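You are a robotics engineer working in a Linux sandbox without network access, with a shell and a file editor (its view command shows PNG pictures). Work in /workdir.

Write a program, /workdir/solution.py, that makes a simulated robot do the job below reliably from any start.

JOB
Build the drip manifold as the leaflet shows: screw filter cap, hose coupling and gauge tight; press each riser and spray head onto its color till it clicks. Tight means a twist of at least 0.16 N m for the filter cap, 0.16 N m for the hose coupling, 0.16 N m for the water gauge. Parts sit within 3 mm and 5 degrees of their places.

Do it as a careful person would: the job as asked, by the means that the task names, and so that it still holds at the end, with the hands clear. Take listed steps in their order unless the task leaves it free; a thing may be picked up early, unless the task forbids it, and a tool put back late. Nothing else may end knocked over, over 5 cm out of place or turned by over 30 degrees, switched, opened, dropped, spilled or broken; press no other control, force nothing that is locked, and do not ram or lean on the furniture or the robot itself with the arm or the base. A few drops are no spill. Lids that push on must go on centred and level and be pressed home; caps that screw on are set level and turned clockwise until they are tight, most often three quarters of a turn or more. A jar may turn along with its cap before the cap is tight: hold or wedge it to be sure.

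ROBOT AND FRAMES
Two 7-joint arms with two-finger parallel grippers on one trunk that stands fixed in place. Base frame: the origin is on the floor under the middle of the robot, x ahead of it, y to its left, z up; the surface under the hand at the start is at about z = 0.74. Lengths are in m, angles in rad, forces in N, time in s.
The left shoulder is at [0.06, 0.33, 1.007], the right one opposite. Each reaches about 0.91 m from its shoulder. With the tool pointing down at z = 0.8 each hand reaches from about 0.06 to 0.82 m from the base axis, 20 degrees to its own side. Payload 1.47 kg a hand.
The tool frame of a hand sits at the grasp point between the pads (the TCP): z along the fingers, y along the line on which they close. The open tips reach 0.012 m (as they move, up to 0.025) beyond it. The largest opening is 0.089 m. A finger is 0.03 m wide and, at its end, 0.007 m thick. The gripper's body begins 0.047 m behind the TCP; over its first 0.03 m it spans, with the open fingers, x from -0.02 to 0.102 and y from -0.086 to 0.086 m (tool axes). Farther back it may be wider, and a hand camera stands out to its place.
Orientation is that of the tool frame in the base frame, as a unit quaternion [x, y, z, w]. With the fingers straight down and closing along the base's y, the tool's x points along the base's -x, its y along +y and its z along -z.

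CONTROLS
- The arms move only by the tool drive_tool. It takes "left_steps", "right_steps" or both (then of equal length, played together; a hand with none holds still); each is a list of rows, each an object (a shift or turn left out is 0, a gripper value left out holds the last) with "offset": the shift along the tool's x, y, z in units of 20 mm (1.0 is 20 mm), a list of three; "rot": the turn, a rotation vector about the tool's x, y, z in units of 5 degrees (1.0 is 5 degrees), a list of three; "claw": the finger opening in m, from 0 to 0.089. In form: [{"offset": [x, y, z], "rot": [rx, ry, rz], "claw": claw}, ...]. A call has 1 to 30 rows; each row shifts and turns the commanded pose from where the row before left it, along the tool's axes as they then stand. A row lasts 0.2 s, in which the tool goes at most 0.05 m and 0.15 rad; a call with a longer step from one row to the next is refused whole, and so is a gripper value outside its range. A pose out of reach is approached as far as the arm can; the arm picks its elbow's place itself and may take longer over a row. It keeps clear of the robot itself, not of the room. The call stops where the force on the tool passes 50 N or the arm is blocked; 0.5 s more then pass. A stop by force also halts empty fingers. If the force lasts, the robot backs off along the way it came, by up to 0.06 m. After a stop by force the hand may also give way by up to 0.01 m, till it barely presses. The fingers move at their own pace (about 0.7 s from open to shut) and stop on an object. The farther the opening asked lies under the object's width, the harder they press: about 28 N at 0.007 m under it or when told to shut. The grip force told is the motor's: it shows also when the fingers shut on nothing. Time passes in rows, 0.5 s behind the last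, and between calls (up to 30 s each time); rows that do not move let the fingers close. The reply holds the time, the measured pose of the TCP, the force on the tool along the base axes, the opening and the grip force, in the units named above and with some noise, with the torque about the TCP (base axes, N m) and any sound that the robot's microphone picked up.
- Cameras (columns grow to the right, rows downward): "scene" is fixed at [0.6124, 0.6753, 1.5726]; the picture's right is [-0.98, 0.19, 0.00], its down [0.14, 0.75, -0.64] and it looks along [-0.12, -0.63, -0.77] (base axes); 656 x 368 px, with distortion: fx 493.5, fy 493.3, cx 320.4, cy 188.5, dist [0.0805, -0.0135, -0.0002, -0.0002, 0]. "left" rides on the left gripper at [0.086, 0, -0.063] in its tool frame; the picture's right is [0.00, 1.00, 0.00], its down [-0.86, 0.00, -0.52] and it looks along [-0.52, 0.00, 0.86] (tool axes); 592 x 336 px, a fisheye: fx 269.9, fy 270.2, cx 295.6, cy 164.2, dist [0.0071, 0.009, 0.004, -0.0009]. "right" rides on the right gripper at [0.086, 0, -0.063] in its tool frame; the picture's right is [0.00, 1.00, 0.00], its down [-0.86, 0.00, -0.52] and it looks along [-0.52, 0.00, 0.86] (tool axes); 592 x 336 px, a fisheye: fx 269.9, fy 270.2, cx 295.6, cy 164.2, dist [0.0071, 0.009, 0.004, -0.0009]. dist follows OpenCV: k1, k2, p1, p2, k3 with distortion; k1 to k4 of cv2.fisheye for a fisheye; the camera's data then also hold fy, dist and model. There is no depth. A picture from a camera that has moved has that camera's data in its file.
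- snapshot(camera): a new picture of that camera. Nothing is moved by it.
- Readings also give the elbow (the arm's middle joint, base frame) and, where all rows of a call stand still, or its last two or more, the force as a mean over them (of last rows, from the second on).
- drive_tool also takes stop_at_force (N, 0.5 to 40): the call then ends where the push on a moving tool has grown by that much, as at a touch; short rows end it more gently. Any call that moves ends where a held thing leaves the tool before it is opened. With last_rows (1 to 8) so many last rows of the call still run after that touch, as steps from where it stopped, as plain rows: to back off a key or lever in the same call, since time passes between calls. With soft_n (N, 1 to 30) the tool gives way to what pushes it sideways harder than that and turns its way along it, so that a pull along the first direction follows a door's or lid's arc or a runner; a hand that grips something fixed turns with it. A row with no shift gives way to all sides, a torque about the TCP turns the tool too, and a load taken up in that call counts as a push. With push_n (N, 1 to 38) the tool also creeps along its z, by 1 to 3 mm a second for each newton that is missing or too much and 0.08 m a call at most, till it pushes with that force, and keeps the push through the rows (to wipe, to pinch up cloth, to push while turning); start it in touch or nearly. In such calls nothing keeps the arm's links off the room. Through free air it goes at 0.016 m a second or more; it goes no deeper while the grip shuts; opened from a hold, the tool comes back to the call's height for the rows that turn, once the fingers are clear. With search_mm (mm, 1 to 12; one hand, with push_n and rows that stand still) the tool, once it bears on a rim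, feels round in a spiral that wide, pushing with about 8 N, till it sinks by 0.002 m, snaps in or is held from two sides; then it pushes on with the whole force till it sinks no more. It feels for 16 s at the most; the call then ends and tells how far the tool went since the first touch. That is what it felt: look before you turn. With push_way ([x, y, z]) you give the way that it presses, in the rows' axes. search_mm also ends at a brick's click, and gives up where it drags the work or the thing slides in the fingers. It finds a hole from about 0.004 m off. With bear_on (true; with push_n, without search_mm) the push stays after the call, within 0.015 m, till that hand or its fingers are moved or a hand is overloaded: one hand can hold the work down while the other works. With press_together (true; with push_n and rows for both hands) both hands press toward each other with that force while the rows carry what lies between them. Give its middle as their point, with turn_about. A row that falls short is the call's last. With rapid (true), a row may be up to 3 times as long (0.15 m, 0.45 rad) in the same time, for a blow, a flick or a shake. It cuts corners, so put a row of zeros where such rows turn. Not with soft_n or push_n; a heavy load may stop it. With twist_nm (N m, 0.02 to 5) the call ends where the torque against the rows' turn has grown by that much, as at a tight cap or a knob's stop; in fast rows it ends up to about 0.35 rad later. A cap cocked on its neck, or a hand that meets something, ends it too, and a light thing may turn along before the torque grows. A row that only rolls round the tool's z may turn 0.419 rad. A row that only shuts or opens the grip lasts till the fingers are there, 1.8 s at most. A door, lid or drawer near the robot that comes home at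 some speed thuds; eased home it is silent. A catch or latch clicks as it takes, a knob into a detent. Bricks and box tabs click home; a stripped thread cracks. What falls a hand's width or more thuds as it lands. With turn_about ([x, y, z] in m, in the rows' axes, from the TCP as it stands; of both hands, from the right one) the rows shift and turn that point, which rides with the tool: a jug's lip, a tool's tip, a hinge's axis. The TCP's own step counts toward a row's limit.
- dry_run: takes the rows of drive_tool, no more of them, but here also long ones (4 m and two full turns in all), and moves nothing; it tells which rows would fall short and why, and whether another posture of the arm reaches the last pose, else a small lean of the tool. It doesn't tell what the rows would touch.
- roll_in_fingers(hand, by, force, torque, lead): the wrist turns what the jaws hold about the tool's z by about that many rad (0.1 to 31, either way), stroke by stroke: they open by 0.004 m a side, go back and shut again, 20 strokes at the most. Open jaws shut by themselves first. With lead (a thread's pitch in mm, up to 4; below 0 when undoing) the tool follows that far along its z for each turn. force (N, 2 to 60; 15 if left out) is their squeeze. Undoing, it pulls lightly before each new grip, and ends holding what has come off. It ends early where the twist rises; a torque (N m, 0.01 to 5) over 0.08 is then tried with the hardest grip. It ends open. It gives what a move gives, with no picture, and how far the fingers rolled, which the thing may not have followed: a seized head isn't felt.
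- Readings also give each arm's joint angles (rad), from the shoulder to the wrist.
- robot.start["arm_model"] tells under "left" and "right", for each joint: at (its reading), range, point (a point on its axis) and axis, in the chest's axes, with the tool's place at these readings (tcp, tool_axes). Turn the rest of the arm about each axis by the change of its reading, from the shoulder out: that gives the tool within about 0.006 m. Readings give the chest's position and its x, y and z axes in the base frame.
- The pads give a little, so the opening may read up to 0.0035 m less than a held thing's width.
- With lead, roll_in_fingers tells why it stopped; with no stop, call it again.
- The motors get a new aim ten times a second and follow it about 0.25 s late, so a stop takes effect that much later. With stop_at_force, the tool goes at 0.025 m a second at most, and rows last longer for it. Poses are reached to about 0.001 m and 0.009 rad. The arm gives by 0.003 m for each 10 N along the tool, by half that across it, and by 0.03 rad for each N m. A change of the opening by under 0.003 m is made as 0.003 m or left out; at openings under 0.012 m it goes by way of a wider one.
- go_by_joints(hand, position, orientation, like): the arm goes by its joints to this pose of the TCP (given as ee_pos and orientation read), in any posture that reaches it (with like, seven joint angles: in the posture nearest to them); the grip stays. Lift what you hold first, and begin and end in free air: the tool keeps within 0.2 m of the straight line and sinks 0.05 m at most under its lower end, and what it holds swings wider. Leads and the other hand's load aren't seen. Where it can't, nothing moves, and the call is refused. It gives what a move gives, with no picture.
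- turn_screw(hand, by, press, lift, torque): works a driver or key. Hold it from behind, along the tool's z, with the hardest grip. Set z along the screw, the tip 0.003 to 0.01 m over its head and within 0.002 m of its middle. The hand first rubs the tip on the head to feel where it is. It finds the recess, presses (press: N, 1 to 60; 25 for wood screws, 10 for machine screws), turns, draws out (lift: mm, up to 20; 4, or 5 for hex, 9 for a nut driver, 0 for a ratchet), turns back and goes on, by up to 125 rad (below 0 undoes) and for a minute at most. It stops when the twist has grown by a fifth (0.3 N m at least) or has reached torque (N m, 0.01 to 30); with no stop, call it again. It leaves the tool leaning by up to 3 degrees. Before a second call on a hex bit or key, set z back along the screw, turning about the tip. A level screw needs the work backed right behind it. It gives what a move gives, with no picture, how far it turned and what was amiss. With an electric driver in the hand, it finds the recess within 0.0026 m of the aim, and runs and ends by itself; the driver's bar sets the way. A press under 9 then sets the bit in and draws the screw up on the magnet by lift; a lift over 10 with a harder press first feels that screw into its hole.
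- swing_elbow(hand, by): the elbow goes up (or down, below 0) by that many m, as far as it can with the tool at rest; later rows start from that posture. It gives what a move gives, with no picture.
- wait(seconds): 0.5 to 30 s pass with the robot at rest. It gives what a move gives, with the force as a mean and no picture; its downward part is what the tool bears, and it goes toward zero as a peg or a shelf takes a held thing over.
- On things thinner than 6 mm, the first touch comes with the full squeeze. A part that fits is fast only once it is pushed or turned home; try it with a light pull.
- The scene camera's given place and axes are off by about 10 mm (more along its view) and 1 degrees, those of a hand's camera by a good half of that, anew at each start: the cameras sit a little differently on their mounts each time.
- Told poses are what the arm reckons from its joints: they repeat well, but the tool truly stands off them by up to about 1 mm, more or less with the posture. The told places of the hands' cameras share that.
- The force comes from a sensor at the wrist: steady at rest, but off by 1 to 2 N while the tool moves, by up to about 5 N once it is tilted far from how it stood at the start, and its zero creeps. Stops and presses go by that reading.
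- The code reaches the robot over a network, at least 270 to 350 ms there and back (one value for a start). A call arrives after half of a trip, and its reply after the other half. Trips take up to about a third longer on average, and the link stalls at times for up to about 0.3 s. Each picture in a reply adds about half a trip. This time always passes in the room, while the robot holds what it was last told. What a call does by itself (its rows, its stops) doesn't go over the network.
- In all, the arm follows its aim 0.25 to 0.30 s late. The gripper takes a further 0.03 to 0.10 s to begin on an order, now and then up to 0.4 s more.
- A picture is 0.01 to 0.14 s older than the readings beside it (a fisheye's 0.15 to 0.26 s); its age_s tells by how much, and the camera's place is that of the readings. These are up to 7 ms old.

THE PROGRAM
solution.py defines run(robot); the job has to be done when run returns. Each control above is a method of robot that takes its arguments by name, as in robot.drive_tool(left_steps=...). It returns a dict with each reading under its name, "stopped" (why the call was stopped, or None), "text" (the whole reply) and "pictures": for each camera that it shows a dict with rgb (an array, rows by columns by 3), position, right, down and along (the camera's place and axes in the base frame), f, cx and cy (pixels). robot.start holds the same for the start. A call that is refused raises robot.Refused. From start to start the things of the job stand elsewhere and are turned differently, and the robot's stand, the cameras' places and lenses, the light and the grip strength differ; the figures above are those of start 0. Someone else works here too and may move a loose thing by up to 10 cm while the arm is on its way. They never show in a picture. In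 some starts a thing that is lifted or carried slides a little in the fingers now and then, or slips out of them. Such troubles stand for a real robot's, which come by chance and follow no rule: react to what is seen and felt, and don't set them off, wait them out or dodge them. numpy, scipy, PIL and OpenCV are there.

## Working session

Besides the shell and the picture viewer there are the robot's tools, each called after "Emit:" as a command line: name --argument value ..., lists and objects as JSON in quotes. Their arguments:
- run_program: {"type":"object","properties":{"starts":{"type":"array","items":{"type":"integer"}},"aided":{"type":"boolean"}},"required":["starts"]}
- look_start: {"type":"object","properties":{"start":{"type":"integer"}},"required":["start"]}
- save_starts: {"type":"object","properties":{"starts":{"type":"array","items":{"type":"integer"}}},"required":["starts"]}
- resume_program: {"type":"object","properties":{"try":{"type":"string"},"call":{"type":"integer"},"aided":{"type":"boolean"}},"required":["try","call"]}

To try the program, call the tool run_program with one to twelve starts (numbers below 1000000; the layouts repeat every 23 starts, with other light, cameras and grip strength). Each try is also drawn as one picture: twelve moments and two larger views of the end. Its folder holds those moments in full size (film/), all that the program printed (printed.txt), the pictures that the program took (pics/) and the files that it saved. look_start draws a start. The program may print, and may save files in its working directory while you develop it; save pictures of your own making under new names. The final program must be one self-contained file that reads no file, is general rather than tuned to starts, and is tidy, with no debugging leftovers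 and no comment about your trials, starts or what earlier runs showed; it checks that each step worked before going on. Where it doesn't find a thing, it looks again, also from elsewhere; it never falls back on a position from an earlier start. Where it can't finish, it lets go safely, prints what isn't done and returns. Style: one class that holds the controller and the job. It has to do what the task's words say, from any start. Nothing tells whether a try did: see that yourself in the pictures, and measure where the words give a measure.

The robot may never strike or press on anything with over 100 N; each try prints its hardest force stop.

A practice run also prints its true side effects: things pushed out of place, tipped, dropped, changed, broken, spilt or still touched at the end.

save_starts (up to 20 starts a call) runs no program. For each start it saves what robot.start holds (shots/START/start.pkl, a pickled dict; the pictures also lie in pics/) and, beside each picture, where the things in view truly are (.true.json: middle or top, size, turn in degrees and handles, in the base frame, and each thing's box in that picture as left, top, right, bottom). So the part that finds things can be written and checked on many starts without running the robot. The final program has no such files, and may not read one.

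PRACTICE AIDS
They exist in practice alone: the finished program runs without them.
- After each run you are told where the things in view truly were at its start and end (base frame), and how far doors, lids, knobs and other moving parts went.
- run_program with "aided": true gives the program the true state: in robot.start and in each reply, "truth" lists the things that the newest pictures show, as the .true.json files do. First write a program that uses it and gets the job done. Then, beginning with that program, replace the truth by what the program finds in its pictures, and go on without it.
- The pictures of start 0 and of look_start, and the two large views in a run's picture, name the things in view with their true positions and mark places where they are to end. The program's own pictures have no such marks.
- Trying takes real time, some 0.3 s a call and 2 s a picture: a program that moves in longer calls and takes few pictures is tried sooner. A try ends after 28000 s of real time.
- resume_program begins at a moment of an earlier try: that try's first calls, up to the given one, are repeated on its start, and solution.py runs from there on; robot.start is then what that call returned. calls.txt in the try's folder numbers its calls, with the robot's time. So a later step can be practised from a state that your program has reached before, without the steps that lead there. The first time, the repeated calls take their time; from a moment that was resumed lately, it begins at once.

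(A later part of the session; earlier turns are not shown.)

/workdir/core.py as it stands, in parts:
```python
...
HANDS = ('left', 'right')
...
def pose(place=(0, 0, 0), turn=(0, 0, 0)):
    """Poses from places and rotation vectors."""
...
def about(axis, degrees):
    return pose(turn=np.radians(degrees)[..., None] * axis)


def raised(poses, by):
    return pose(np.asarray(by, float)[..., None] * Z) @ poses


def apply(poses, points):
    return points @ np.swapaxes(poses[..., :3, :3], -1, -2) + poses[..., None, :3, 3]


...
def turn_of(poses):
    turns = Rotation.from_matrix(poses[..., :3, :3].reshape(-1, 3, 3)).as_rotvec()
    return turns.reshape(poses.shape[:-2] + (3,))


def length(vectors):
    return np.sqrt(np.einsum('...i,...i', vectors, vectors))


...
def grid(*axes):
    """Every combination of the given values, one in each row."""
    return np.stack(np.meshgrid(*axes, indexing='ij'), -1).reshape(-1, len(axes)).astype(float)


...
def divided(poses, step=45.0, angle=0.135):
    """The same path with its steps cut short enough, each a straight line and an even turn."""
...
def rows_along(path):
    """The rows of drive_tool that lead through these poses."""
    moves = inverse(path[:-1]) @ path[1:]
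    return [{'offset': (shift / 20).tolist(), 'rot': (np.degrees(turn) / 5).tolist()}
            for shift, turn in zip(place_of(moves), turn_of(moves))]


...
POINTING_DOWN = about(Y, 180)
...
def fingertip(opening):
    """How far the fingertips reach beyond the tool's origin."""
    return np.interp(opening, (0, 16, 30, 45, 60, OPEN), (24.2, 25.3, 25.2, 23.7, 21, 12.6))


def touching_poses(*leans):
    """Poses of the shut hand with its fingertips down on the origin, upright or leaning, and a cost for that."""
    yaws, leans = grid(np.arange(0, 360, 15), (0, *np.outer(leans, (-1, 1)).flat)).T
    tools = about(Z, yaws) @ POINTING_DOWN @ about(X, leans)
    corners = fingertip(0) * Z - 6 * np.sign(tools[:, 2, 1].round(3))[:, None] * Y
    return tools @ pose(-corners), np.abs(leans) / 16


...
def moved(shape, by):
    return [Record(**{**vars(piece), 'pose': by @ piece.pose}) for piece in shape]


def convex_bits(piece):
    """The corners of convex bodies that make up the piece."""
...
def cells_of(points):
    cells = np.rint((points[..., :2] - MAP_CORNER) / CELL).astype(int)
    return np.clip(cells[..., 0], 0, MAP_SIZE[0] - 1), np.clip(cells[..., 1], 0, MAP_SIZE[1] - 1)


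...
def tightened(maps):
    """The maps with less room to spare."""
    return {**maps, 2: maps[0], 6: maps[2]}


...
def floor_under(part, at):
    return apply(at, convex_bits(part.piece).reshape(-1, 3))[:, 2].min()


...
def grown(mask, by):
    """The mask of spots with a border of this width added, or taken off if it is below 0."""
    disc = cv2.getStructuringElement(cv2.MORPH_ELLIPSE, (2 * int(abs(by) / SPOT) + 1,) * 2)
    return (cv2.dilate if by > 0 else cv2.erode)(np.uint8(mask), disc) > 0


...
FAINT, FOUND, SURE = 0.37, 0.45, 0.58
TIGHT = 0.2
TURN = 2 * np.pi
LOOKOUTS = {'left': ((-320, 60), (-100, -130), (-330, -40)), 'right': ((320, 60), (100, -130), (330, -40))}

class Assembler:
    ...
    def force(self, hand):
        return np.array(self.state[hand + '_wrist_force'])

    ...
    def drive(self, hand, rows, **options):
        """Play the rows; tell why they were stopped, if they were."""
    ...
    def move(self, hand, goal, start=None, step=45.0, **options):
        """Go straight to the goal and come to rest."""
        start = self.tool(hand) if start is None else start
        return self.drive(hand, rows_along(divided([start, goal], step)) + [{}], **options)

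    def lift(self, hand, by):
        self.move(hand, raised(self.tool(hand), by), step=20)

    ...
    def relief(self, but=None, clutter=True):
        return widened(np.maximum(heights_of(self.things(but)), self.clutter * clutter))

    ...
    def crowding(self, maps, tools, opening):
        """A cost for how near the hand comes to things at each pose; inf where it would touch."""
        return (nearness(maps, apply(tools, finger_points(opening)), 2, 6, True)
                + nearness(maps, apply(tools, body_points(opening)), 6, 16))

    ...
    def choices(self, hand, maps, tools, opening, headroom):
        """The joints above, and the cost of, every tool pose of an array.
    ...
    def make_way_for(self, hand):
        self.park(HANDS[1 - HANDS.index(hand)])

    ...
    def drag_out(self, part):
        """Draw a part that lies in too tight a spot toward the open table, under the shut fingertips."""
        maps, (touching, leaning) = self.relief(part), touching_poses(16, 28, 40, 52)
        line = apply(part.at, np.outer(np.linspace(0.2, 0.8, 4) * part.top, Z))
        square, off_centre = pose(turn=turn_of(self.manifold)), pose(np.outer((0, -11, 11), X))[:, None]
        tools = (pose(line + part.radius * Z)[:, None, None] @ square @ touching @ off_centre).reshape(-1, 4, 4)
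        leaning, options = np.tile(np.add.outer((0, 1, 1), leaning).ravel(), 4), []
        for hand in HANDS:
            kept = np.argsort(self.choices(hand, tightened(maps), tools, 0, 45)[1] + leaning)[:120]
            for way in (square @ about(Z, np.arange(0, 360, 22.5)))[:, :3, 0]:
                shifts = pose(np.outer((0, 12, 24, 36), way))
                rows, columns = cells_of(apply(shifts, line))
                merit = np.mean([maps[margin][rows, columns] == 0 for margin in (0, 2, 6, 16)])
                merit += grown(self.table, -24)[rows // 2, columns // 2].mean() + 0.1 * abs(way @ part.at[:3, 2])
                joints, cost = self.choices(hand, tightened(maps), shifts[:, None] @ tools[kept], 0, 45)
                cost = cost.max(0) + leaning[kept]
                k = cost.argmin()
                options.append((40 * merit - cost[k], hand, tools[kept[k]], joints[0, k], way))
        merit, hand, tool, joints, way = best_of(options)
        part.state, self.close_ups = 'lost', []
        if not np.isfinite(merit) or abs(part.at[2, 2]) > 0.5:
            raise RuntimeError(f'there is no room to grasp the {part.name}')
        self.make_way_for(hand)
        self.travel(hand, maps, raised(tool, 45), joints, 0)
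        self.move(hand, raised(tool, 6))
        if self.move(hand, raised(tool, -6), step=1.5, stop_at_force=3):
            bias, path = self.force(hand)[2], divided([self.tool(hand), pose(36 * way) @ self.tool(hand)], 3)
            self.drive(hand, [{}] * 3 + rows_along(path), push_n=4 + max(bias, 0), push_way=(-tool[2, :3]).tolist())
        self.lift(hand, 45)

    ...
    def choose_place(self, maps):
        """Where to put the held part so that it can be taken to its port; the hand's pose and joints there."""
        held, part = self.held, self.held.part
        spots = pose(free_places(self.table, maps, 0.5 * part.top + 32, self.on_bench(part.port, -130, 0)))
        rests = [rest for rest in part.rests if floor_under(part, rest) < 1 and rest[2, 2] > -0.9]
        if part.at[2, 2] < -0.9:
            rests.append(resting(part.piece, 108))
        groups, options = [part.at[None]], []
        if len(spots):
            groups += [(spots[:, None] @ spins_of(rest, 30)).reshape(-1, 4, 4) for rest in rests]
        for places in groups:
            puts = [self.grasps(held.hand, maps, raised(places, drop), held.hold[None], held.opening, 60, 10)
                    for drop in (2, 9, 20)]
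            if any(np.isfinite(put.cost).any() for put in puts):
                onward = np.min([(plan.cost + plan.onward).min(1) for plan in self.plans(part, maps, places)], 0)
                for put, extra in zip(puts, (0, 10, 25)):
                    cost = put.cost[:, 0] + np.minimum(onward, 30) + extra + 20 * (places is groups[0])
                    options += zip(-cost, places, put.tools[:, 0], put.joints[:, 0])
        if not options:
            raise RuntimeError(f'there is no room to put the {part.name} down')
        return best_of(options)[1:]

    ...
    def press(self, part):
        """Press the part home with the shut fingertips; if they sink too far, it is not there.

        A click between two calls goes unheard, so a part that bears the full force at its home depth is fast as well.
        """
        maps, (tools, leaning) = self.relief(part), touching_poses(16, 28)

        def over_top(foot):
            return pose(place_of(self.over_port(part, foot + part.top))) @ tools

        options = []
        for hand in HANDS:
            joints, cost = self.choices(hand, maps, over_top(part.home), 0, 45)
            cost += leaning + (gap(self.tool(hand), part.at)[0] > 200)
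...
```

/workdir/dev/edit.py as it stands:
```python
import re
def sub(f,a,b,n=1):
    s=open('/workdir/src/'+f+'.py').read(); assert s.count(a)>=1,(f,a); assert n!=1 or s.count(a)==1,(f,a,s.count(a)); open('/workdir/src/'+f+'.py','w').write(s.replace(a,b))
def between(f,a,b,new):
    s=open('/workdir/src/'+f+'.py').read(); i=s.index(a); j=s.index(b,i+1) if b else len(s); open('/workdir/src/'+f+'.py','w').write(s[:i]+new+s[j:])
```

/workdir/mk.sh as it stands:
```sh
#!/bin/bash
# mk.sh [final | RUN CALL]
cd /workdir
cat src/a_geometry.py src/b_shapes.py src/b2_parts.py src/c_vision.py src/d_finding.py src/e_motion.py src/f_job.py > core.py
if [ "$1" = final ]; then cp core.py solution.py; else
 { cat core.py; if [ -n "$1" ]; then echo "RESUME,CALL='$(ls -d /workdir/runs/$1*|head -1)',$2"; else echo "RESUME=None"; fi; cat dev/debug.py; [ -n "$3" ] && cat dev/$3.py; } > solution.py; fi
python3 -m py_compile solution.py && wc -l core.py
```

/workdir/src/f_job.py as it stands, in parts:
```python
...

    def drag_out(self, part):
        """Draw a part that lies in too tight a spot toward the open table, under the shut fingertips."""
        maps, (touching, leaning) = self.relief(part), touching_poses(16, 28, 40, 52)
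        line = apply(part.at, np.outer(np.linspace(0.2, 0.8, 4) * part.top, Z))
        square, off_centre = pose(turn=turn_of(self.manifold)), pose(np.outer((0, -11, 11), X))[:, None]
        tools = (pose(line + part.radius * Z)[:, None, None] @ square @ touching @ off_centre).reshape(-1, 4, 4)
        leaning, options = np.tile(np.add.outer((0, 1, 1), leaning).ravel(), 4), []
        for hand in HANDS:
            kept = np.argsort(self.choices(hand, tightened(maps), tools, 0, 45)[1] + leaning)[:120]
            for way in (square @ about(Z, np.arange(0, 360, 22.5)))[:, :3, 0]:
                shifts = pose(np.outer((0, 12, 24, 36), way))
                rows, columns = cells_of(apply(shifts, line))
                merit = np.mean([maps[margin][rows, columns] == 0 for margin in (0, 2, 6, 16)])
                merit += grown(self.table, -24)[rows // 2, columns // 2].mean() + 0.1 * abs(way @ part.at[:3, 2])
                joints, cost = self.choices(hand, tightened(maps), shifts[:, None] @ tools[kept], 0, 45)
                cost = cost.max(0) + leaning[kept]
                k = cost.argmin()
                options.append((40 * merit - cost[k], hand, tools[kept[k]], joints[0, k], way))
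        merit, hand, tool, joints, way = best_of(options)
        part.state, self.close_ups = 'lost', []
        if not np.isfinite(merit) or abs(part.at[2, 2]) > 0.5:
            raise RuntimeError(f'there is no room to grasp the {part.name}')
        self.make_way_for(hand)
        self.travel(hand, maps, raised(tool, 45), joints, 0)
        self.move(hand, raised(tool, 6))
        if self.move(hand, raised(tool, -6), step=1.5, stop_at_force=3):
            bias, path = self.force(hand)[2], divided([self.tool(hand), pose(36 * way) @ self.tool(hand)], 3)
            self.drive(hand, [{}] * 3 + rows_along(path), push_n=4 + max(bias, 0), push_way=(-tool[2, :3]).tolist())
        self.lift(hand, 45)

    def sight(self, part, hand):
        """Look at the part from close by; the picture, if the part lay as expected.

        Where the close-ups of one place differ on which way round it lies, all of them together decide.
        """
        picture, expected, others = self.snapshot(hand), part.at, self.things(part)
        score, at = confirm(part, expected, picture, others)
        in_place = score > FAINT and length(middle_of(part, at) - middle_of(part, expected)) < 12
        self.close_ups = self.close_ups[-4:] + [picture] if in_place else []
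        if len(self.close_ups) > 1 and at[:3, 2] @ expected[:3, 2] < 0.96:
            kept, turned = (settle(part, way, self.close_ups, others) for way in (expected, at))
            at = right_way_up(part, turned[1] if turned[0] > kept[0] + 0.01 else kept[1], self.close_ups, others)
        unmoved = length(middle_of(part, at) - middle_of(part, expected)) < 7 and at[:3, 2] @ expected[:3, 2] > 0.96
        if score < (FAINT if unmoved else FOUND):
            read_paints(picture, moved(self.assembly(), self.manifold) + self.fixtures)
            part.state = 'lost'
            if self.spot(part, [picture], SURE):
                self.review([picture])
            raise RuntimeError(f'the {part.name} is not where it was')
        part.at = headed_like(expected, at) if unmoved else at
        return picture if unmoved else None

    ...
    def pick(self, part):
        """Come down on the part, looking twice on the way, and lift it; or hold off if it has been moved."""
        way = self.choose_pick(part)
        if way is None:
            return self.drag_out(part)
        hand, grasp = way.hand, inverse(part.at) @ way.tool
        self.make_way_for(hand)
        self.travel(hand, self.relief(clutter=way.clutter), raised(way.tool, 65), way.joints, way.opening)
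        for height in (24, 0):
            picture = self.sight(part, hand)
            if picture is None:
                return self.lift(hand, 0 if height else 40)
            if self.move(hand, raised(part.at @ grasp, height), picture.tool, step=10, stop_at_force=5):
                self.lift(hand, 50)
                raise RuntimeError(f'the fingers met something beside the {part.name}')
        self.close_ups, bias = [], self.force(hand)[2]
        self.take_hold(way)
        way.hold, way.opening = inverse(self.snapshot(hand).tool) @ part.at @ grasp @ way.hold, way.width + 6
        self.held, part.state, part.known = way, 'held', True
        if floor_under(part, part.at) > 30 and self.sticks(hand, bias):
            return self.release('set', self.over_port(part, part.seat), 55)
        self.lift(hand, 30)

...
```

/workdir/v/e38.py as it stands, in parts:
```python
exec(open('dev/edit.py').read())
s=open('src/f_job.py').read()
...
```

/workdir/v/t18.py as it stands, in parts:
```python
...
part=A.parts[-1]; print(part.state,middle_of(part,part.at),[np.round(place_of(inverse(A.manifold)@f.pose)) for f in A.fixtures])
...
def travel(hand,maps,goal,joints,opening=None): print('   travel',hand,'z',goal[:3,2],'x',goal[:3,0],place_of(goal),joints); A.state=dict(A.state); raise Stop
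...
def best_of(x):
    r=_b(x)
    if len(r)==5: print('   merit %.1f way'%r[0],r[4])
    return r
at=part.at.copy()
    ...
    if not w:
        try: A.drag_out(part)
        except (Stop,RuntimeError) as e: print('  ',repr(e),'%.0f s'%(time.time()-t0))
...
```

Emit:
resume_program --try "067_start289" --call 647 --aided true

```text
start 289: the program ran to its end; ended at 1388 s after 48 calls; force stops 0; side effects: none; picture: runs/070_start289/film.png
truly, at the start (base frame, m): drip manifold middle [0.605, 0.001, 0.78], turned -90.0 degrees; filter screen middle [0.764, 0.319, 0.763], turned -133.0 degrees; filter cap middle [0.46, 0.218, 0.754], turned 80.0 degrees; hose coupling middle [0.612, 0.294, 0.753], turned 72.0 degrees; water gauge middle [0.637, 0.386, 0.759], turned 133.0 degrees; red riser middle [0.517, -0.145, 0.748], turned 145.0 degrees; red spray head middle [0.439, 0.036, 0.748], turned -99.0 degrees; yellow riser middle [0.623, -0.26, 0.787], turned -85.0 degrees; yellow spray head middle [0.47, -0.189, 0.748], turned 15.0 degrees; green riser middle [0.462, -0.275, 0.795], turned -85.0 degrees; green spray head middle [0.482, 0.01, 0.748], turned 5.0 degrees; blue riser middle [0.569, -0.265, 0.802], turned -85.0 degrees; blue spray head middle [0.806, -0.278, 0.748], turned -143.0 degrees; gauge block middle [0.505, 0.12, 0.748], turned -90.0 degrees; riser block middle [0.542, -0.268, 0.749], turned -85.0 degrees; thumb nut middle [0.49, 0.463, 0.747], turned -90.0 degrees
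truly, at the end (base frame, m): drip manifold middle [0.605, 0.002, 0.78], turned -90.0 degrees; red riser middle [0.605, -0.038, 0.823], turned -164.0 degrees; red spray head middle [0.605, -0.038, 0.858], turned 149.0 degrees; yellow riser middle [0.605, -0.075, 0.831], turned -86.0 degrees; yellow spray head middle [0.605, -0.075, 0.873], turned -165.0 degrees; green riser middle [0.605, -0.112, 0.838], turned -115.0 degrees; green spray head middle [0.605, -0.112, 0.888], turned 173.0 degrees; blue riser middle [0.605, -0.149, 0.846], turned -86.0 degrees; blue spray head middle [0.674, -0.135, 0.751], turned 73.0 degrees; end cap middle [0.47, 0.55, 0.747], turned -90.0 degrees; thumb nut middle [0.49, 0.463, 0.747], turned -90.0 degrees; thumb nut middle [0.56, 0.483, 0.747], turned -90.0 degrees; chain sprocket middle [0.548, 0.565, 0.749], turned -90.0 degrees
Not done: blue spray head.
END t 1387.6 cpu 22 rss 132
```

```bash
cd /workdir && cut -c1-200 runs/070_start289/log.txt | head -70
```

```text
== blue spray head loose call 647 t 1253.9 cpu 0
648 r 1  t 1257.9 [ 658.5 -123.4  230.1] F [ 0.   0.2 -0.3] T [ 0.    0.03 -0.04] w 0.0 q -0.979 
650 r 30  t 1265.3 [ 662.6 -131.5  171.1] F [-0.3  0.5 -0.7] T [ 0.01 -0.02 -0.05] w 0.0 q [ 0.3   0.58 -0.17  1.47  0.62  1.14  2.37] 
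651 r 8  t 1267.8 [ 668.3 -141.2   86. ] F [-0.1  0.1 -0.6] T [ 0.04  0.   -0.04] w 0.0 q 2.836 
652 r 2  t 1269.1 [ 668.3 -140.7   47.1] F [ 0.  -0.2 -0.8] T [ 0.08  0.02 -0.03] w 0.0 q 2.8 
653 r 10 {'stop_at_force': 3} t 1271.4 [ 669.8 -140.6   39.6] F [-0.1 -0.1 -0.7] T [ 0.06  0.01 -0.03] w 0.0 q [ 0.32  0.78 -0.2   1.54  0.81  0.92  2.8 ] ["stopped in row 7 (right hand): the force on
654 r 15 {'push_n': 4} t 1275.3 [ 684.1 -172.6   25.7] F [-0.5  0.4 -0.4] T [ 0.01  0.   -0.03] w 0.0 q [ 0.26  0.83 -0.2   1.48  0.81  0.95  2.75] 
655 r 4  t 1277.0 [ 683.5 -172.8   70.3] F [-0.1  0.1 -0.8] T [ 0.05  0.   -0.03] w 0.0 q 2.8 
== blue spray head lost call 655 t 1277.0 cpu 3
657 r 30  t 1284.5 [ 659.8 -127.7  196. ] F [ 0.1  0.2 -0.7] T [ 0.    0.03 -0.03] w 0.0 q [ 0.1   0.52  0.2   1.46  0.12  1.08 -0.08] 
658 r 7  t 1286.8 [ 658.1 -123.1  230.4] F [ 0.1  0.3 -0.3] T [-0.03  0.03 -0.04] w 0.0 q -0.717 
659 snapshot right TRUE man [605.   2.] -90.0 TRUE part [ 664. -122.    8.] -14.0 90
      search blue spray head 0.78 (array([ 663.46, -121.04,    8.3 ]), array([-0.24, -0.97,  0.  ]))
== blue spray head loose call 659 t 1286.8 cpu 4
661 r 30  t 1297.2 [ 660.8 -123.6  200. ] F [-0.3  0.2 -0.4] T [ 0.02 -0.03 -0.07] w 0.0 q [ 0.22  0.46 -0.08  1.64  0.81  1.    2.45] 
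662 r 9  t 1299.9 [ 668.3 -141.1   83.6] F [ 0.2  0.2 -0.7] T [ 0.05  0.01 -0.03] w 0.0 q [ 0.21  0.62 -0.08  1.74  1.06  0.8   2.78] 
663 r 2  t 1301.2 [ 670.5 -140.6   44.6] F [ 0.1 -0.2 -1.1] T [ 0.14  0.   -0.02] w 0.0 q 2.698 
664 r 9 {'stop_at_force': 3} t 1303.7 [ 670.1 -140.6   37.8] F [ 0.1  0.2 -0.1] T [ 0.04  0.04 -0.01] w 0.0 q [ 0.2   0.71 -0.05  1.71  1.12  0.75  2.7 ] ["stopped in row 8 (right hand): the force on 
665 r 15 {'push_n': 4} t 1307.5 [ 683.6 -172.5   26.9] F [-1.4  0.9  1.2] T [ 0.05 -0.01 -0.03] w 0.0 q [ 0.14  0.76 -0.07  1.65  1.1   0.8   2.67] 
666 r 4  t 1309.2 [ 683.7 -172.9   71.2] F [ 0.2  0.1 -0.6] T [ 0.05  0.01 -0.02] w 0.0 q 2.745 
== blue spray head lost call 666 t 1309.2 cpu 6
668 r 29  t 1316.5 [ 660.1 -107.9  230. ] F [0.4 0.4 0.2] T [-0.04  0.07 -0.05] w 0.0 q [ 0.39  0.5   0.01  1.38 -0.16  1.15  0.98] 
669 snapshot right TRUE man [605.   2.] -90.0 TRUE part [ 678. -118.    8.] -21.0 90
      search blue spray head 0.70 (array([ 678.47, -117.5 ,    8.3 ]), array([-0.36, -0.93,  0.  ]))
== blue spray head loose call 669 t 1316.5 cpu 7
671 r 13  t 1324.4 [ 675.8 -123.3   84.9] F [0.  0.4 0. ] T [-0.05  0.01 -0.05] w 0.0 q [ 0.41  0.77 -0.12  1.35  0.1   1.03  1.84] 
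672 r 2  t 1325.8 [ 675.7 -123.5   47.2] F [-0.1  0.6 -0.1] T [-0.07  0.01 -0.04] w 0.0 q 1.838 
673 r 10 {'stop_at_force': 3} t 1328.3 [ 677.5 -123.    40.9] F [-0.1  0.4  0.4] T [-0.04  0.   -0.05] w 0.0 q [ 0.41  0.84 -0.12  1.36  0.11  0.95  1.84] ["stopped in row 8 (right hand): the force on
674 r 15 {'push_n': np.float64(4.4)} t 1332.2 [ 677.1 -159.2   37.2] F [0.  0.4 0.1] T [-0.05  0.03 -0.04] w 0.0 q [ 0.36  0.8  -0.12  1.44  0.11  0.9   1.77] 
675 r 4  t 1333.9 [ 676.8 -159.1   81.7] F [0.  0.3 0. ] T [-0.03  0.02 -0.04] w 0.0 q 1.777 
== blue spray head lost call 675 t 1333.9 cpu 10
677 r 27  t 1340.8 [ 682.2 -112.9  230.5] F [ 0.3  0.3 -0.2] T [-0.03  0.05 -0.04] w 0.0 q [ 0.02  0.63  0.41  1.23 -0.1   1.22 -0.93] 
678 snapshot right TRUE man [605.   2.] -90.0 TRUE part [ 674. -136.   11.] 73.0 180
      search blue spray head 0.67 (array([ 673.11, -135.41,   10.4 ]), array([-0., -0., -1.]))
== blue spray head loose call 678 t 1340.8 cpu 11
   pick right width 16.6 10 slant 180 direct False clutter True z [ 0. -0. -1.] [ 0.58  0.78 -0.4   1.34  0.31  1.09  2.73]
680 r 30  t 1353.3 [ 677.1 -132.2  200.3] F [-0.2  0.5 -0.1] T [-0.06  0.   -0.04] w 0.0 q [ 0.51  0.69 -0.33  1.17  0.22  1.32  2.78] 
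681 r 4  t 1355.1 [ 676.1 -132.7  100.1] F [0.  0.3 0.1] T [-0.03  0.02 -0.05] w 0.0 q 2.756 
682 r 1  t 1356.3 [ 676.2 -132.4  100.5] F [0.  0.3 0.1] T [-0.03  0.02 -0.05] w 26.9 q 2.756 
683 snapshot right TRUE man [605.   2.] -90.0 TRUE part [ 674. -136.   11.] 73.0 180
      confirm 0.71 [ 673.52 -134.84   10.4 ] moved [ 0.4   0.58 -0.  ] axis [ 0. -0. -1.] 1.0
684 r 6 {'stop_at_force': 5} t 1359.7 [ 677.6 -132.9   59.7] F [0.  0.6 0.1] T [-0.07  0.03 -0.05] w 26.9 q 2.751 
685 snapshot right TRUE man [605.   2.] -90.0 TRUE part [ 674. -136.   11.] 73.0 180
      confirm 0.74 [ 673.46 -134.84   10.4 ] moved [-0.06 -0.01 -0.  ] axis [ 0. -0. -1.] 1.0
686 r 4 {'stop_at_force': 5} t 1362.4 [ 677.7 -132.5   35.7] F [0.  0.4 0.3] T [-0.05  0.02 -0.04] w 26.9 q 2.745 
687 r 1  t 1363.7 [ 677.8 -132.5   36. ] F [-0.1  0.4  0.5] T [-0.04  0.   -0.04] w 16.8 q 2.745 
688 snapshot right TRUE man [605.   2.] -90.0 TRUE part [ 673. -135.   11.] 73.0 180
689 r 3  t 1365.7 [ 676.9 -132.    65.2] F [-0.1  0.4  0.1] T [-0.04  0.02 -0.04] w 16.8 q 2.758 
== blue spray head held call 689 t 1365.7 cpu 15
Setback: there is no room to put the blue spray head down.
== blue spray head held call 689 t 1365.7 cpu 15
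Setback: there is no room to put the blue spray head down.
== blue spray head held call 689 t 1365.7 cpu 16
Setback: there is no room to put the blue spray head down.
== blue spray head held call 689 t 1365.7 cpu 16
Setback: there is no room to put the blue spray head down.
== blue spray head held call 689 t 1365.7 cpu 16
Setback: there is no room to put the blue spray head down.
== blue spray head held call 689 t 1365.7 cpu 17
Setback: there is no room to put the blue spray head down.
== blue spray head held call 689 t 1365.7 cpu 17
Setback: there is no room to put the blue spray head down.
== blue spray head held call 689 t 1365.7 cpu 17
Setback: there is no room to put the blue spray head down.
== blue spray head held call 689 t 1365.7 cpu 18
Setback: there is no room to put the blue spray head down.
== blue spray head held call 689 t 1365.7 cpu 18
Setback: there is no room to put the blue spray head down.
== blue spray head held call 689 t 1365.7 cpu 18
Setback: there is no room to put the blue spray head down.
```

```bash
cd /workdir && cat > v/e39.py <<'EOF'
exec(open('dev/edit.py').read())
sub('f_job','np.linspace(0.2, 0.8, 4) * part.top, Z','np.linspace(9, part.top - 9, 4), Z')
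sub('f_job','np.add.outer((0, 1, 1), leaning)','np.add.outer((0, 5, 5), 2 * leaning)')
sub('f_job','''if floor_under(part, rest) < 1 and rest[2, 2] > -0.9]''','''if floor_under(part, rest) < 1]''')
sub('f_job','''                for put, extra in zip(puts, (0, 10, 25)):
                    cost = put.cost[:, 0] + np.minimum(onward, 30) + extra + 20 * (places is groups[0])
''','''                no_better = 20 if places is groups[0] else 15 * (places[0, 2, 2] < -0.99)
                for put, extra in zip(puts, (0, 10, 25)):
                    cost = put.cost[:, 0] + np.minimum(onward, 30) + extra + no_better
''')
EOF
python3 v/e39.py && ./mk.sh 067_start289 647
```

```text
2021 core.py
```

Emit:
resume_program --try "067_start289" --call 647 --aided true

```text
start 289: the program ran to its end; ended at 1520 s after 57 calls; force stops 0; side effects: none; picture: runs/071_start289/film.png
truly, at the start (base frame, m): drip manifold middle [0.605, 0.001, 0.78], turned -90.0 degrees; filter screen middle [0.764, 0.319, 0.763], turned -133.0 degrees; filter cap middle [0.46, 0.218, 0.754], turned 80.0 degrees; hose coupling middle [0.612, 0.294, 0.753], turned 72.0 degrees; water gauge middle [0.637, 0.386, 0.759], turned 133.0 degrees; red riser middle [0.517, -0.145, 0.748], turned 145.0 degrees; red spray head middle [0.439, 0.036, 0.748], turned -99.0 degrees; yellow riser middle [0.623, -0.26, 0.787], turned -85.0 degrees; yellow spray head middle [0.47, -0.189, 0.748], turned 15.0 degrees; green riser middle [0.462, -0.275, 0.795], turned -85.0 degrees; green spray head middle [0.482, 0.01, 0.748], turned 5.0 degrees; blue riser middle [0.569, -0.265, 0.802], turned -85.0 degrees; blue spray head middle [0.806, -0.278, 0.748], turned -143.0 degrees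; gauge block middle [0.505, 0.12, 0.748], turned -90.0 degrees; riser block middle [0.542, -0.268, 0.749], turned -85.0 degrees; thumb nut middle [0.49, 0.463, 0.747], turned -90.0 degrees
truly, at the end (base frame, m): drip manifold middle [0.605, 0.002, 0.78], turned -90.0 degrees; yellow riser middle [0.605, -0.075, 0.831], turned -86.0 degrees; yellow spray head middle [0.605, -0.075, 0.873], turned -165.0 degrees; green riser middle [0.605, -0.112, 0.838], turned -115.0 degrees; green spray head middle [0.605, -0.112, 0.888], turned 173.0 degrees; blue riser middle [0.605, -0.149, 0.846], turned -86.0 degrees; blue spray head middle [0.659, -0.15, 0.751], turned -15.0 degrees; end cap middle [0.47, 0.55, 0.747], turned -90.0 degrees; thumb nut middle [0.49, 0.463, 0.747], turned -90.0 degrees; thumb nut middle [0.56, 0.483, 0.747], turned -90.0 degrees; chain sprocket middle [0.548, 0.565, 0.749], turned -90.0 degrees
Not done: blue spray head.
END t 1520.1 cpu 173 rss 133
```

```bash
cd /workdir && grep -v "^[0-9]* [lr] [0-9]*  t" runs/071_start289/log.txt | cut -c1-170 | head -70
```

```text
== blue spray head loose call 647 t 1253.9 cpu 0
652 r 10 {'stop_at_force': 3} t 1264.2 [ 659.6 -129.7   41. ] F [-0.6  0.4  0.9] T [-0.03 -0.05 -0.02] w 0.0 q [ 0.15  1.06  0.29  0.95 -0.16  1.42 -1.2 ] ["stopped in ro
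653 r 15 {'push_n': np.float64(4.9)} t 1268.2 [ 659.9 -165.1   40.4] F [0.6 1.6 2.1] T [-0.06 -0.06 -0.01] w 0.0 q [ 0.09  1.01  0.28  1.05 -0.17  1.38 -1.24] 
== blue spray head lost call 654 t 1269.9 cpu 3
657 snapshot right TRUE man [605.   2.] -90.0 TRUE part [ 659. -150.   11.] -15.0 180
      search blue spray head 0.66 (array([ 659.16, -149.35,   10.4 ]), array([-0., -0., -1.]))
== blue spray head loose call 657 t 1273.2 cpu 3
Setback: there is no room to grasp the blue spray head.
== blue spray head lost call 657 t 1273.2 cpu 13
660 snapshot right TRUE man [605.   2.] -90.0 TRUE part [ 659. -150.   11.] -15.0 180
      search blue spray head 0.65 (array([ 658.97, -148.93,   10.4 ]), array([ 0., -0., -1.]))
== blue spray head loose call 660 t 1288.0 cpu 14
Setback: there is no room to grasp the blue spray head.
== blue spray head lost call 660 t 1288.0 cpu 24
663 snapshot right TRUE man [605.   2.] -90.0 TRUE part [ 659. -150.   11.] -15.0 180
      search blue spray head 0.66 (array([ 658.99, -149.24,   10.4 ]), array([-0., -0., -1.]))
== blue spray head loose call 663 t 1303.5 cpu 25
Setback: there is no room to grasp the blue spray head.
== blue spray head lost call 663 t 1303.5 cpu 35
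666 snapshot right TRUE man [605.   2.] -90.0 TRUE part [ 659. -150.   11.] -15.0 180
      search blue spray head 0.66 (array([ 658.78, -148.75,   10.4 ]), array([ 0., -0., -1.]))
== blue spray head loose call 666 t 1319.4 cpu 35
Setback: there is no room to grasp the blue spray head.
== blue spray head lost call 666 t 1319.4 cpu 45
669 snapshot right TRUE man [605.   2.] -90.0 TRUE part [ 659. -150.   11.] -15.0 180
      search blue spray head 0.66 (array([ 659.03, -149.11,   10.4 ]), array([-0., -0., -1.]))
== blue spray head loose call 669 t 1334.9 cpu 46
Setback: there is no room to grasp the blue spray head.
== blue spray head lost call 669 t 1334.9 cpu 56
672 snapshot right TRUE man [605.   2.] -90.0 TRUE part [ 659. -150.   11.] -15.0 180
      search blue spray head 0.65 (array([ 659.07, -149.01,   10.4 ]), array([ 0., -0., -1.]))
== blue spray head loose call 672 t 1350.4 cpu 57
Setback: there is no room to grasp the blue spray head.
== blue spray head lost call 672 t 1350.4 cpu 66
675 snapshot right TRUE man [605.   2.] -90.0 TRUE part [ 659. -150.   11.] -15.0 180
      search blue spray head 0.66 (array([ 659.08, -149.33,   10.4 ]), array([ 0., -0., -1.]))
== blue spray head loose call 675 t 1365.2 cpu 67
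Setback: there is no room to grasp the blue spray head.
== blue spray head lost call 675 t 1365.2 cpu 77
678 snapshot right TRUE man [605.   2.] -90.0 TRUE part [ 659. -150.   11.] -15.0 180
      search blue spray head 0.67 (array([ 658.79, -148.78,   10.4 ]), array([-0., -0., -1.]))
== blue spray head loose call 678 t 1380.6 cpu 78
Setback: there is no room to grasp the blue spray head.
== blue spray head lost call 678 t 1380.6 cpu 87
681 snapshot right TRUE man [605.   2.] -90.0 TRUE part [ 659. -150.   11.] -15.0 180
      search blue spray head 0.65 (array([ 659.15, -149.47,   10.4 ]), array([ 0., -0., -1.]))
== blue spray head loose call 681 t 1395.9 cpu 88
Setback: there is no room to grasp the blue spray head.
== blue spray head lost call 681 t 1395.9 cpu 98
684 snapshot right TRUE man [605.   2.] -90.0 TRUE part [ 659. -150.   11.] -15.0 180
      search blue spray head 0.65 (array([ 658.93, -148.77,   10.4 ]), array([ 0., -0., -1.]))
== blue spray head loose call 684 t 1411.0 cpu 98
Setback: there is no room to grasp the blue spray head.
== blue spray head lost call 684 t 1411.0 cpu 108
687 snapshot right TRUE man [605.   2.] -90.0 TRUE part [ 659. -150.   11.] -15.0 180
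      search blue spray head 0.64 (array([ 659.11, -149.34,   10.4 ]), array([ 0., -0., -1.]))
== blue spray head loose call 687 t 1426.0 cpu 109
Setback: there is no room to grasp the blue spray head.
== blue spray head lost call 687 t 1426.0 cpu 119
690 snapshot right TRUE man [605.   2.] -90.0 TRUE part [ 659. -150.   11.] -15.0 180
      search blue spray head 0.66 (array([ 658.64, -148.86,   10.4 ]), array([ 0., -0., -1.]))
== blue spray head loose call 690 t 1441.8 cpu 120
Setback: there is no room to grasp the blue spray head.
== blue spray head lost call 690 t 1441.8 cpu 130
693 snapshot right TRUE man [605.   2.] -90.0 TRUE part [ 659. -150.   11.] -15.0 180
      search blue spray head 0.64 (array([ 659.06, -149.45,   10.4 ]), array([ 0., -0., -1.]))
== blue spray head loose call 693 t 1458.0 cpu 131
Setback: there is no room to grasp the blue spray head.
== blue spray head lost call 693 t 1458.0 cpu 141
696 snapshot right TRUE man [605.   2.] -90.0 TRUE part [ 659. -150.   11.] -15.0 180
```

```bash
cd /workdir && cat > v/e40.py <<'EOF'
exec(open('dev/edit.py').read())
s=open('src/f_job.py').read()
a=s.index('    def drag_out(self, part):'); b=s.index('    def sight(self, part, hand):')
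s=s[:a]+'''    def nudges(self, part, maps, drawn):
        """Ways to shift the part with the shut fingertips, on top of it if it is drawn, else from behind it."""
        square, (touching, leaning) = pose(turn=turn_of(self.manifold)), touching_poses(16, 28, 40)
        touching = square @ touching @ pose(np.outer((0, -11, 11), X))[:, None]
        line = apply(part.at, np.outer(np.linspace(9, part.top - 9, 4), Z))
        hull = convex_bits(moved([part.piece], part.at)[0]).reshape(-1, 3)
        foot = np.append(line.mean(0)[:2], hull[:, 2].min() + 3)
        first_maps, inner = tightened(maps if drawn else self.relief()), grown(self.table, -24)
        for way in (square @ about(Z, np.arange(0, 360, 22.5)))[:, :3, 0]:
            shifts = pose(np.outer((0, 14, 28, NUDGE), way))
            rows, columns = cells_of(apply(shifts, line))
            merit = np.mean([maps[margin][rows, columns] == 0 for margin in (0, 2, 6, 16)])
            merit += inner[rows // 2, columns // 2].mean() + 0.1 * abs(way @ part.at[:3, 2])
            behind = foot + np.outer(((hull - foot) @ way).min() - (11, 19), way)
            tools = pose(line + part.radius * Z if drawn else behind)[:, None, None] @ touching
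            awkward = np.resize(np.add.outer((0, 4, 4), 2 * leaning), tools.size // 16)
            tools = tools.reshape(-1, 4, 4)
            awkward += self.crowding(first_maps, tools, 0)
            kept = np.argsort(awkward)[:80]
            for hand in HANDS:
                joints, cost = self.choices(hand, tightened(maps), shifts[:, None] @ tools[kept], 0, 45)
                cost = cost.max(0) + awkward[kept]
                yield 40 * merit - cost.min(), hand, tools[kept[cost.argmin()]], joints[0, cost.argmin()], way

    def nudge(self, part):
        """Shift a part out of too tight a spot: a lying riser is drawn along, any other part is pushed."""
        drawn = 'riser' in part.name and abs(part.at[2, 2]) < 0.5
        merit, hand, tool, joints, way = best_of(self.nudges(part, self.relief(part), drawn))
        maps, part.state, self.close_ups = self.relief(), 'lost', []
        if not np.isfinite(merit) or floor_under(part, part.at) > 30:
            raise RuntimeError(f'there is no room to grasp the {part.name}')
        self.make_way_for(hand)
        self.travel(hand, maps, raised(tool, 45), joints, 0)
        if not drawn:
            if not self.move(hand, tool, step=8, stop_at_force=4):
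                self.move(hand, pose(NUDGE * way) @ tool, step=5, stop_at_force=5)
        elif self.move(hand, raised(tool, 6)) or self.move(hand, raised(tool, -6), step=1.5, stop_at_force=3):
            bias, path = self.force(hand)[2], divided([self.tool(hand), pose(NUDGE * way) @ self.tool(hand)], 3)
            self.drive(hand, [{}] * 3 + rows_along(path), push_n=4 + max(bias, 0), push_way=(-tool[2, :3]).tolist())
        self.lift(hand, 45)

'''+s[b:]
open('src/f_job.py','w').write(s)
sub('f_job','return self.drag_out(part)','return self.nudge(part)')
sub('e_motion','TIGHT = 0.2\n','TIGHT = 0.2\nNUDGE = 40\n')
EOF
python3 v/e40.py && ./mk.sh final && sed -i 's/A.drag_out(part)/A.nudge(part)/' v/t18.py && ./py v/t18.py && ./mk.sh 067_start289 647
```

```text
2033 core.py
loose [ 658.53 -128.43    8.3 ] [array([-18., 139.,   0.]), array([-18., 139.,   0.]), array([ 1., 95.,  0.]), array([ 1., 95.,  0.]), array([-119.,  -99.,    0.]), array([261.,  17.,   0.])]
0 pick None
   merit 20.2 way [-0.  1.  0.]
   travel right z [ 0.    0.64 -0.77] x [-1.  0. -0.] [ 669.53 -169.67   70.4 ] [ 0.53  0.86 -0.68  1.53  1.3   1.31  2.52]
   Stop() 2 s
36 pick None
   merit 27.1 way [ 0. -1.  0.]
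   travel right z [ 0.    0.47 -0.88] x [-1.  0. -0.] [ 669.53 -140.17   72.18] [ 0.64  0.83 -0.67  1.51  1.1   1.16  2.7 ]
   Stop() 2 s
-36 pick None
   merit -inf way [ 0. -1.  0.]
   RuntimeError('there is no room to grasp the blue spray head') 2 s
-72 pick None
   merit -inf way [ 0. -1.  0.]
   RuntimeError('there is no room to grasp the blue spray head') 2 s
-108 pick None
   merit -inf way [ 0. -1.  0.]
   RuntimeError('there is no room to grasp the blue spray head') 2 s
-150 pick None
   merit -inf way [ 0. -1.  0.]
   RuntimeError('there is no room to grasp the blue spray head') 2 s
-200 pick None
   merit -inf way [ 0. -1.  0.]
   RuntimeError('there is no room to grasp the blue spray head') 2 s
-250 pick None
   merit -inf way [ 0. -1.  0.]
   RuntimeError('there is no room to grasp the blue spray head') 2 s
-290 pick ('left', np.float64(20.8), array([ 0.17, -0.02, -0.98]))
2033 core.py
```

```bash
cd /workdir && cat > v/e41.py <<'EOF'
exec(open('dev/edit.py').read())
sub('a_geometry','''def touching_poses(*leans):
    """Poses of the shut hand with its fingertips down on the origin, upright or leaning, and a cost for that."""
    yaws, leans = grid(np.arange(0, 360, 15), (0, *np.outer(leans, (-1, 1)).flat)).T
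    tools = about(Z, yaws) @ POINTING_DOWN @ about(X, leans)
    corners = fingertip(0) * Z - 6 * np.sign(tools[:, 2, 1].round(3))[:, None] * Y
    return tools @ pose(-corners), np.abs(leans) / 16
''','''def touching_poses(*leans):
    """Poses of the shut hand with its fingertips down on the origin, and a cost for leaning by these degrees."""
    leans = np.vstack([0 * X, leans, np.negative(leans)])
    tools = (about(Z, np.arange(0, 360, 15))[:, None] @ POINTING_DOWN @ pose(turn=np.radians(leans))).reshape(-1, 4, 4)
    corners = fingertip(0) * Z - 6 * np.sign(tools[:, 2, 1].round(3))[:, None] * Y
    return raised(tools @ pose(-corners), 15 * np.abs(tools[:, 2, 0])), np.tile(length(leans) / 16, 24)
''')
sub('f_job','''        square, (touching, leaning) = pose(turn=turn_of(self.manifold)), touching_poses(16, 28, 40)
        touching = square @ touching @ pose(np.outer((0, -11, 11), X))[:, None]
''','''        touching, leaning = touching_poses(16 * X, 28 * X, 40 * X, 14 * Y)
        square, off_centre = pose(turn=turn_of(self.manifold)), pose([0 * X, -11 * X, 11 * X, -4 * Y, 4 * Y])
        touching = square @ touching @ off_centre[:, None]
''')
sub('f_job','np.add.outer((0, 4, 4), 2 * leaning)','np.add.outer((0, 3, 3, 3, 3), 2 * leaning)')
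sub('f_job','touching_poses(16, 28)','touching_poses(16 * X, 28 * X)')
EOF
python3 v/e41.py && ./mk.sh final && ./py v/t18.py && ./mk.sh 067_start289 647
```

```text
2034 core.py
loose [ 658.53 -128.43    8.3 ] [array([-18., 139.,   0.]), array([-18., 139.,   0.]), array([ 1., 95.,  0.]), array([ 1., 95.,  0.]), array([-119.,  -99.,    0.]), array([261.,  17.,   0.])]
0 pick None
   merit 21.2 way [-0.  1.  0.]
   travel right z [ 0.    0.64 -0.77] x [-1.  0. -0.] [ 669.53 -169.67   70.4 ] [ 0.53  0.86 -0.68  1.53  1.3   1.31  2.52]
   Stop() 3 s
36 pick None
   merit 28.1 way [ 0. -1.  0.]
   travel right z [ 0.    0.47 -0.88] x [-1.  0. -0.] [ 669.53 -140.17   72.18] [ 0.64  0.83 -0.67  1.51  1.1   1.16  2.7 ]
   Stop() 3 s
-36 pick None
   merit -inf way [ 0. -1.  0.]
   RuntimeError('there is no room to grasp the blue spray head') 3 s
-72 pick None
   merit -inf way [ 0. -1.  0.]
   RuntimeError('there is no room to grasp the blue spray head') 3 s
-108 pick None
   merit -inf way [ 0. -1.  0.]
   RuntimeError('there is no room to grasp the blue spray head') 3 s
-150 pick None
   merit -inf way [ 0. -1.  0.]
   RuntimeError('there is no room to grasp the blue spray head') 3 s
-200 pick None
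   merit -inf way [ 0. -1.  0.]
   RuntimeError('there is no room to grasp the blue spray head') 3 s
-250 pick None
   merit -inf way [ 0. -1.  0.]
   RuntimeError('there is no room to grasp the blue spray head') 3 s
-290 pick ('left', np.float64(20.8), array([ 0.17, -0.02, -0.98]))
2034 core.py
```

```bash
cd /workdir && wc -l src/*.py && cat mk.sh && ls v | head -100
```

```text
   208 src/a_geometry.py
   186 src/b2_parts.py
    82 src/b_shapes.py
   275 src/c_vision.py
   337 src/d_finding.py
   440 src/e_motion.py
   506 src/f_job.py
  2034 total
#!/bin/bash
# mk.sh [final | RUN CALL]
cd /workdir
cat src/a_geometry.py src/b_shapes.py src/b2_parts.py src/c_vision.py src/d_finding.py src/e_motion.py src/f_job.py > core.py
if [ "$1" = final ]; then cp core.py solution.py; else
 { cat core.py; if [ -n "$1" ]; then echo "RESUME,CALL='$(ls -d /workdir/runs/$1*|head -1)',$2"; else echo "RESUME=None"; fi; cat dev/debug.py; [ -n "$3" ] && cat dev/$3.py; } > solution.py; fi
python3 -m py_compile solution.py && wc -l core.py
A213.pkl
A218.pkl
A268.pkl
A285.pkl
A289.pkl
F
L
S
a.png
a.py
aim.pkl
aimb.py
aimr.py
aimr0.pkl
aimr1.pkl
aims.py
aimx.py
astray.py
b.png
c1.txt
c2.txt
cache.py
cal.py
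cal2.py
calb.py
calr.py
calr0.pkl
calr1.pkl
cam.py
cam2.py
cam3.py
carry.py
carry2.py
carry_a.pkl
carry_a.png
carry_b.pkl
carry_b.png
clk.py
clut.py
core_5a.py
core_5b.py
core_5c.py
core_5d.py
core_5e.py
cy.py
depths.py
dir.py
drag.py
drag2.py
e.py
e1.py
e11.py
e12.py
e13.py
e14.py
e15.py
e16.py
e17.py
e18.py
e19.py
e2.py
e20.py
e21.py
e22.py
e23.py
e3.py
e30.py
e31.py
e32.py
e33.py
e34.py
e35.py
e36.py
e37.py
e38.py
e39.py
e4.py
e40.py
e41.py
ep.py
falls.py
fallstat.py
fb0.txt
fb1.txt
final_v1.py
final_v2.py
final_v3.py
final_v4.py
final_v5.py
findb.py
findr.py
first.py
flip.py
foot.py
gl.py
headfoot.py
heads.py
heads2.py
k30.py
lc0.txt
```

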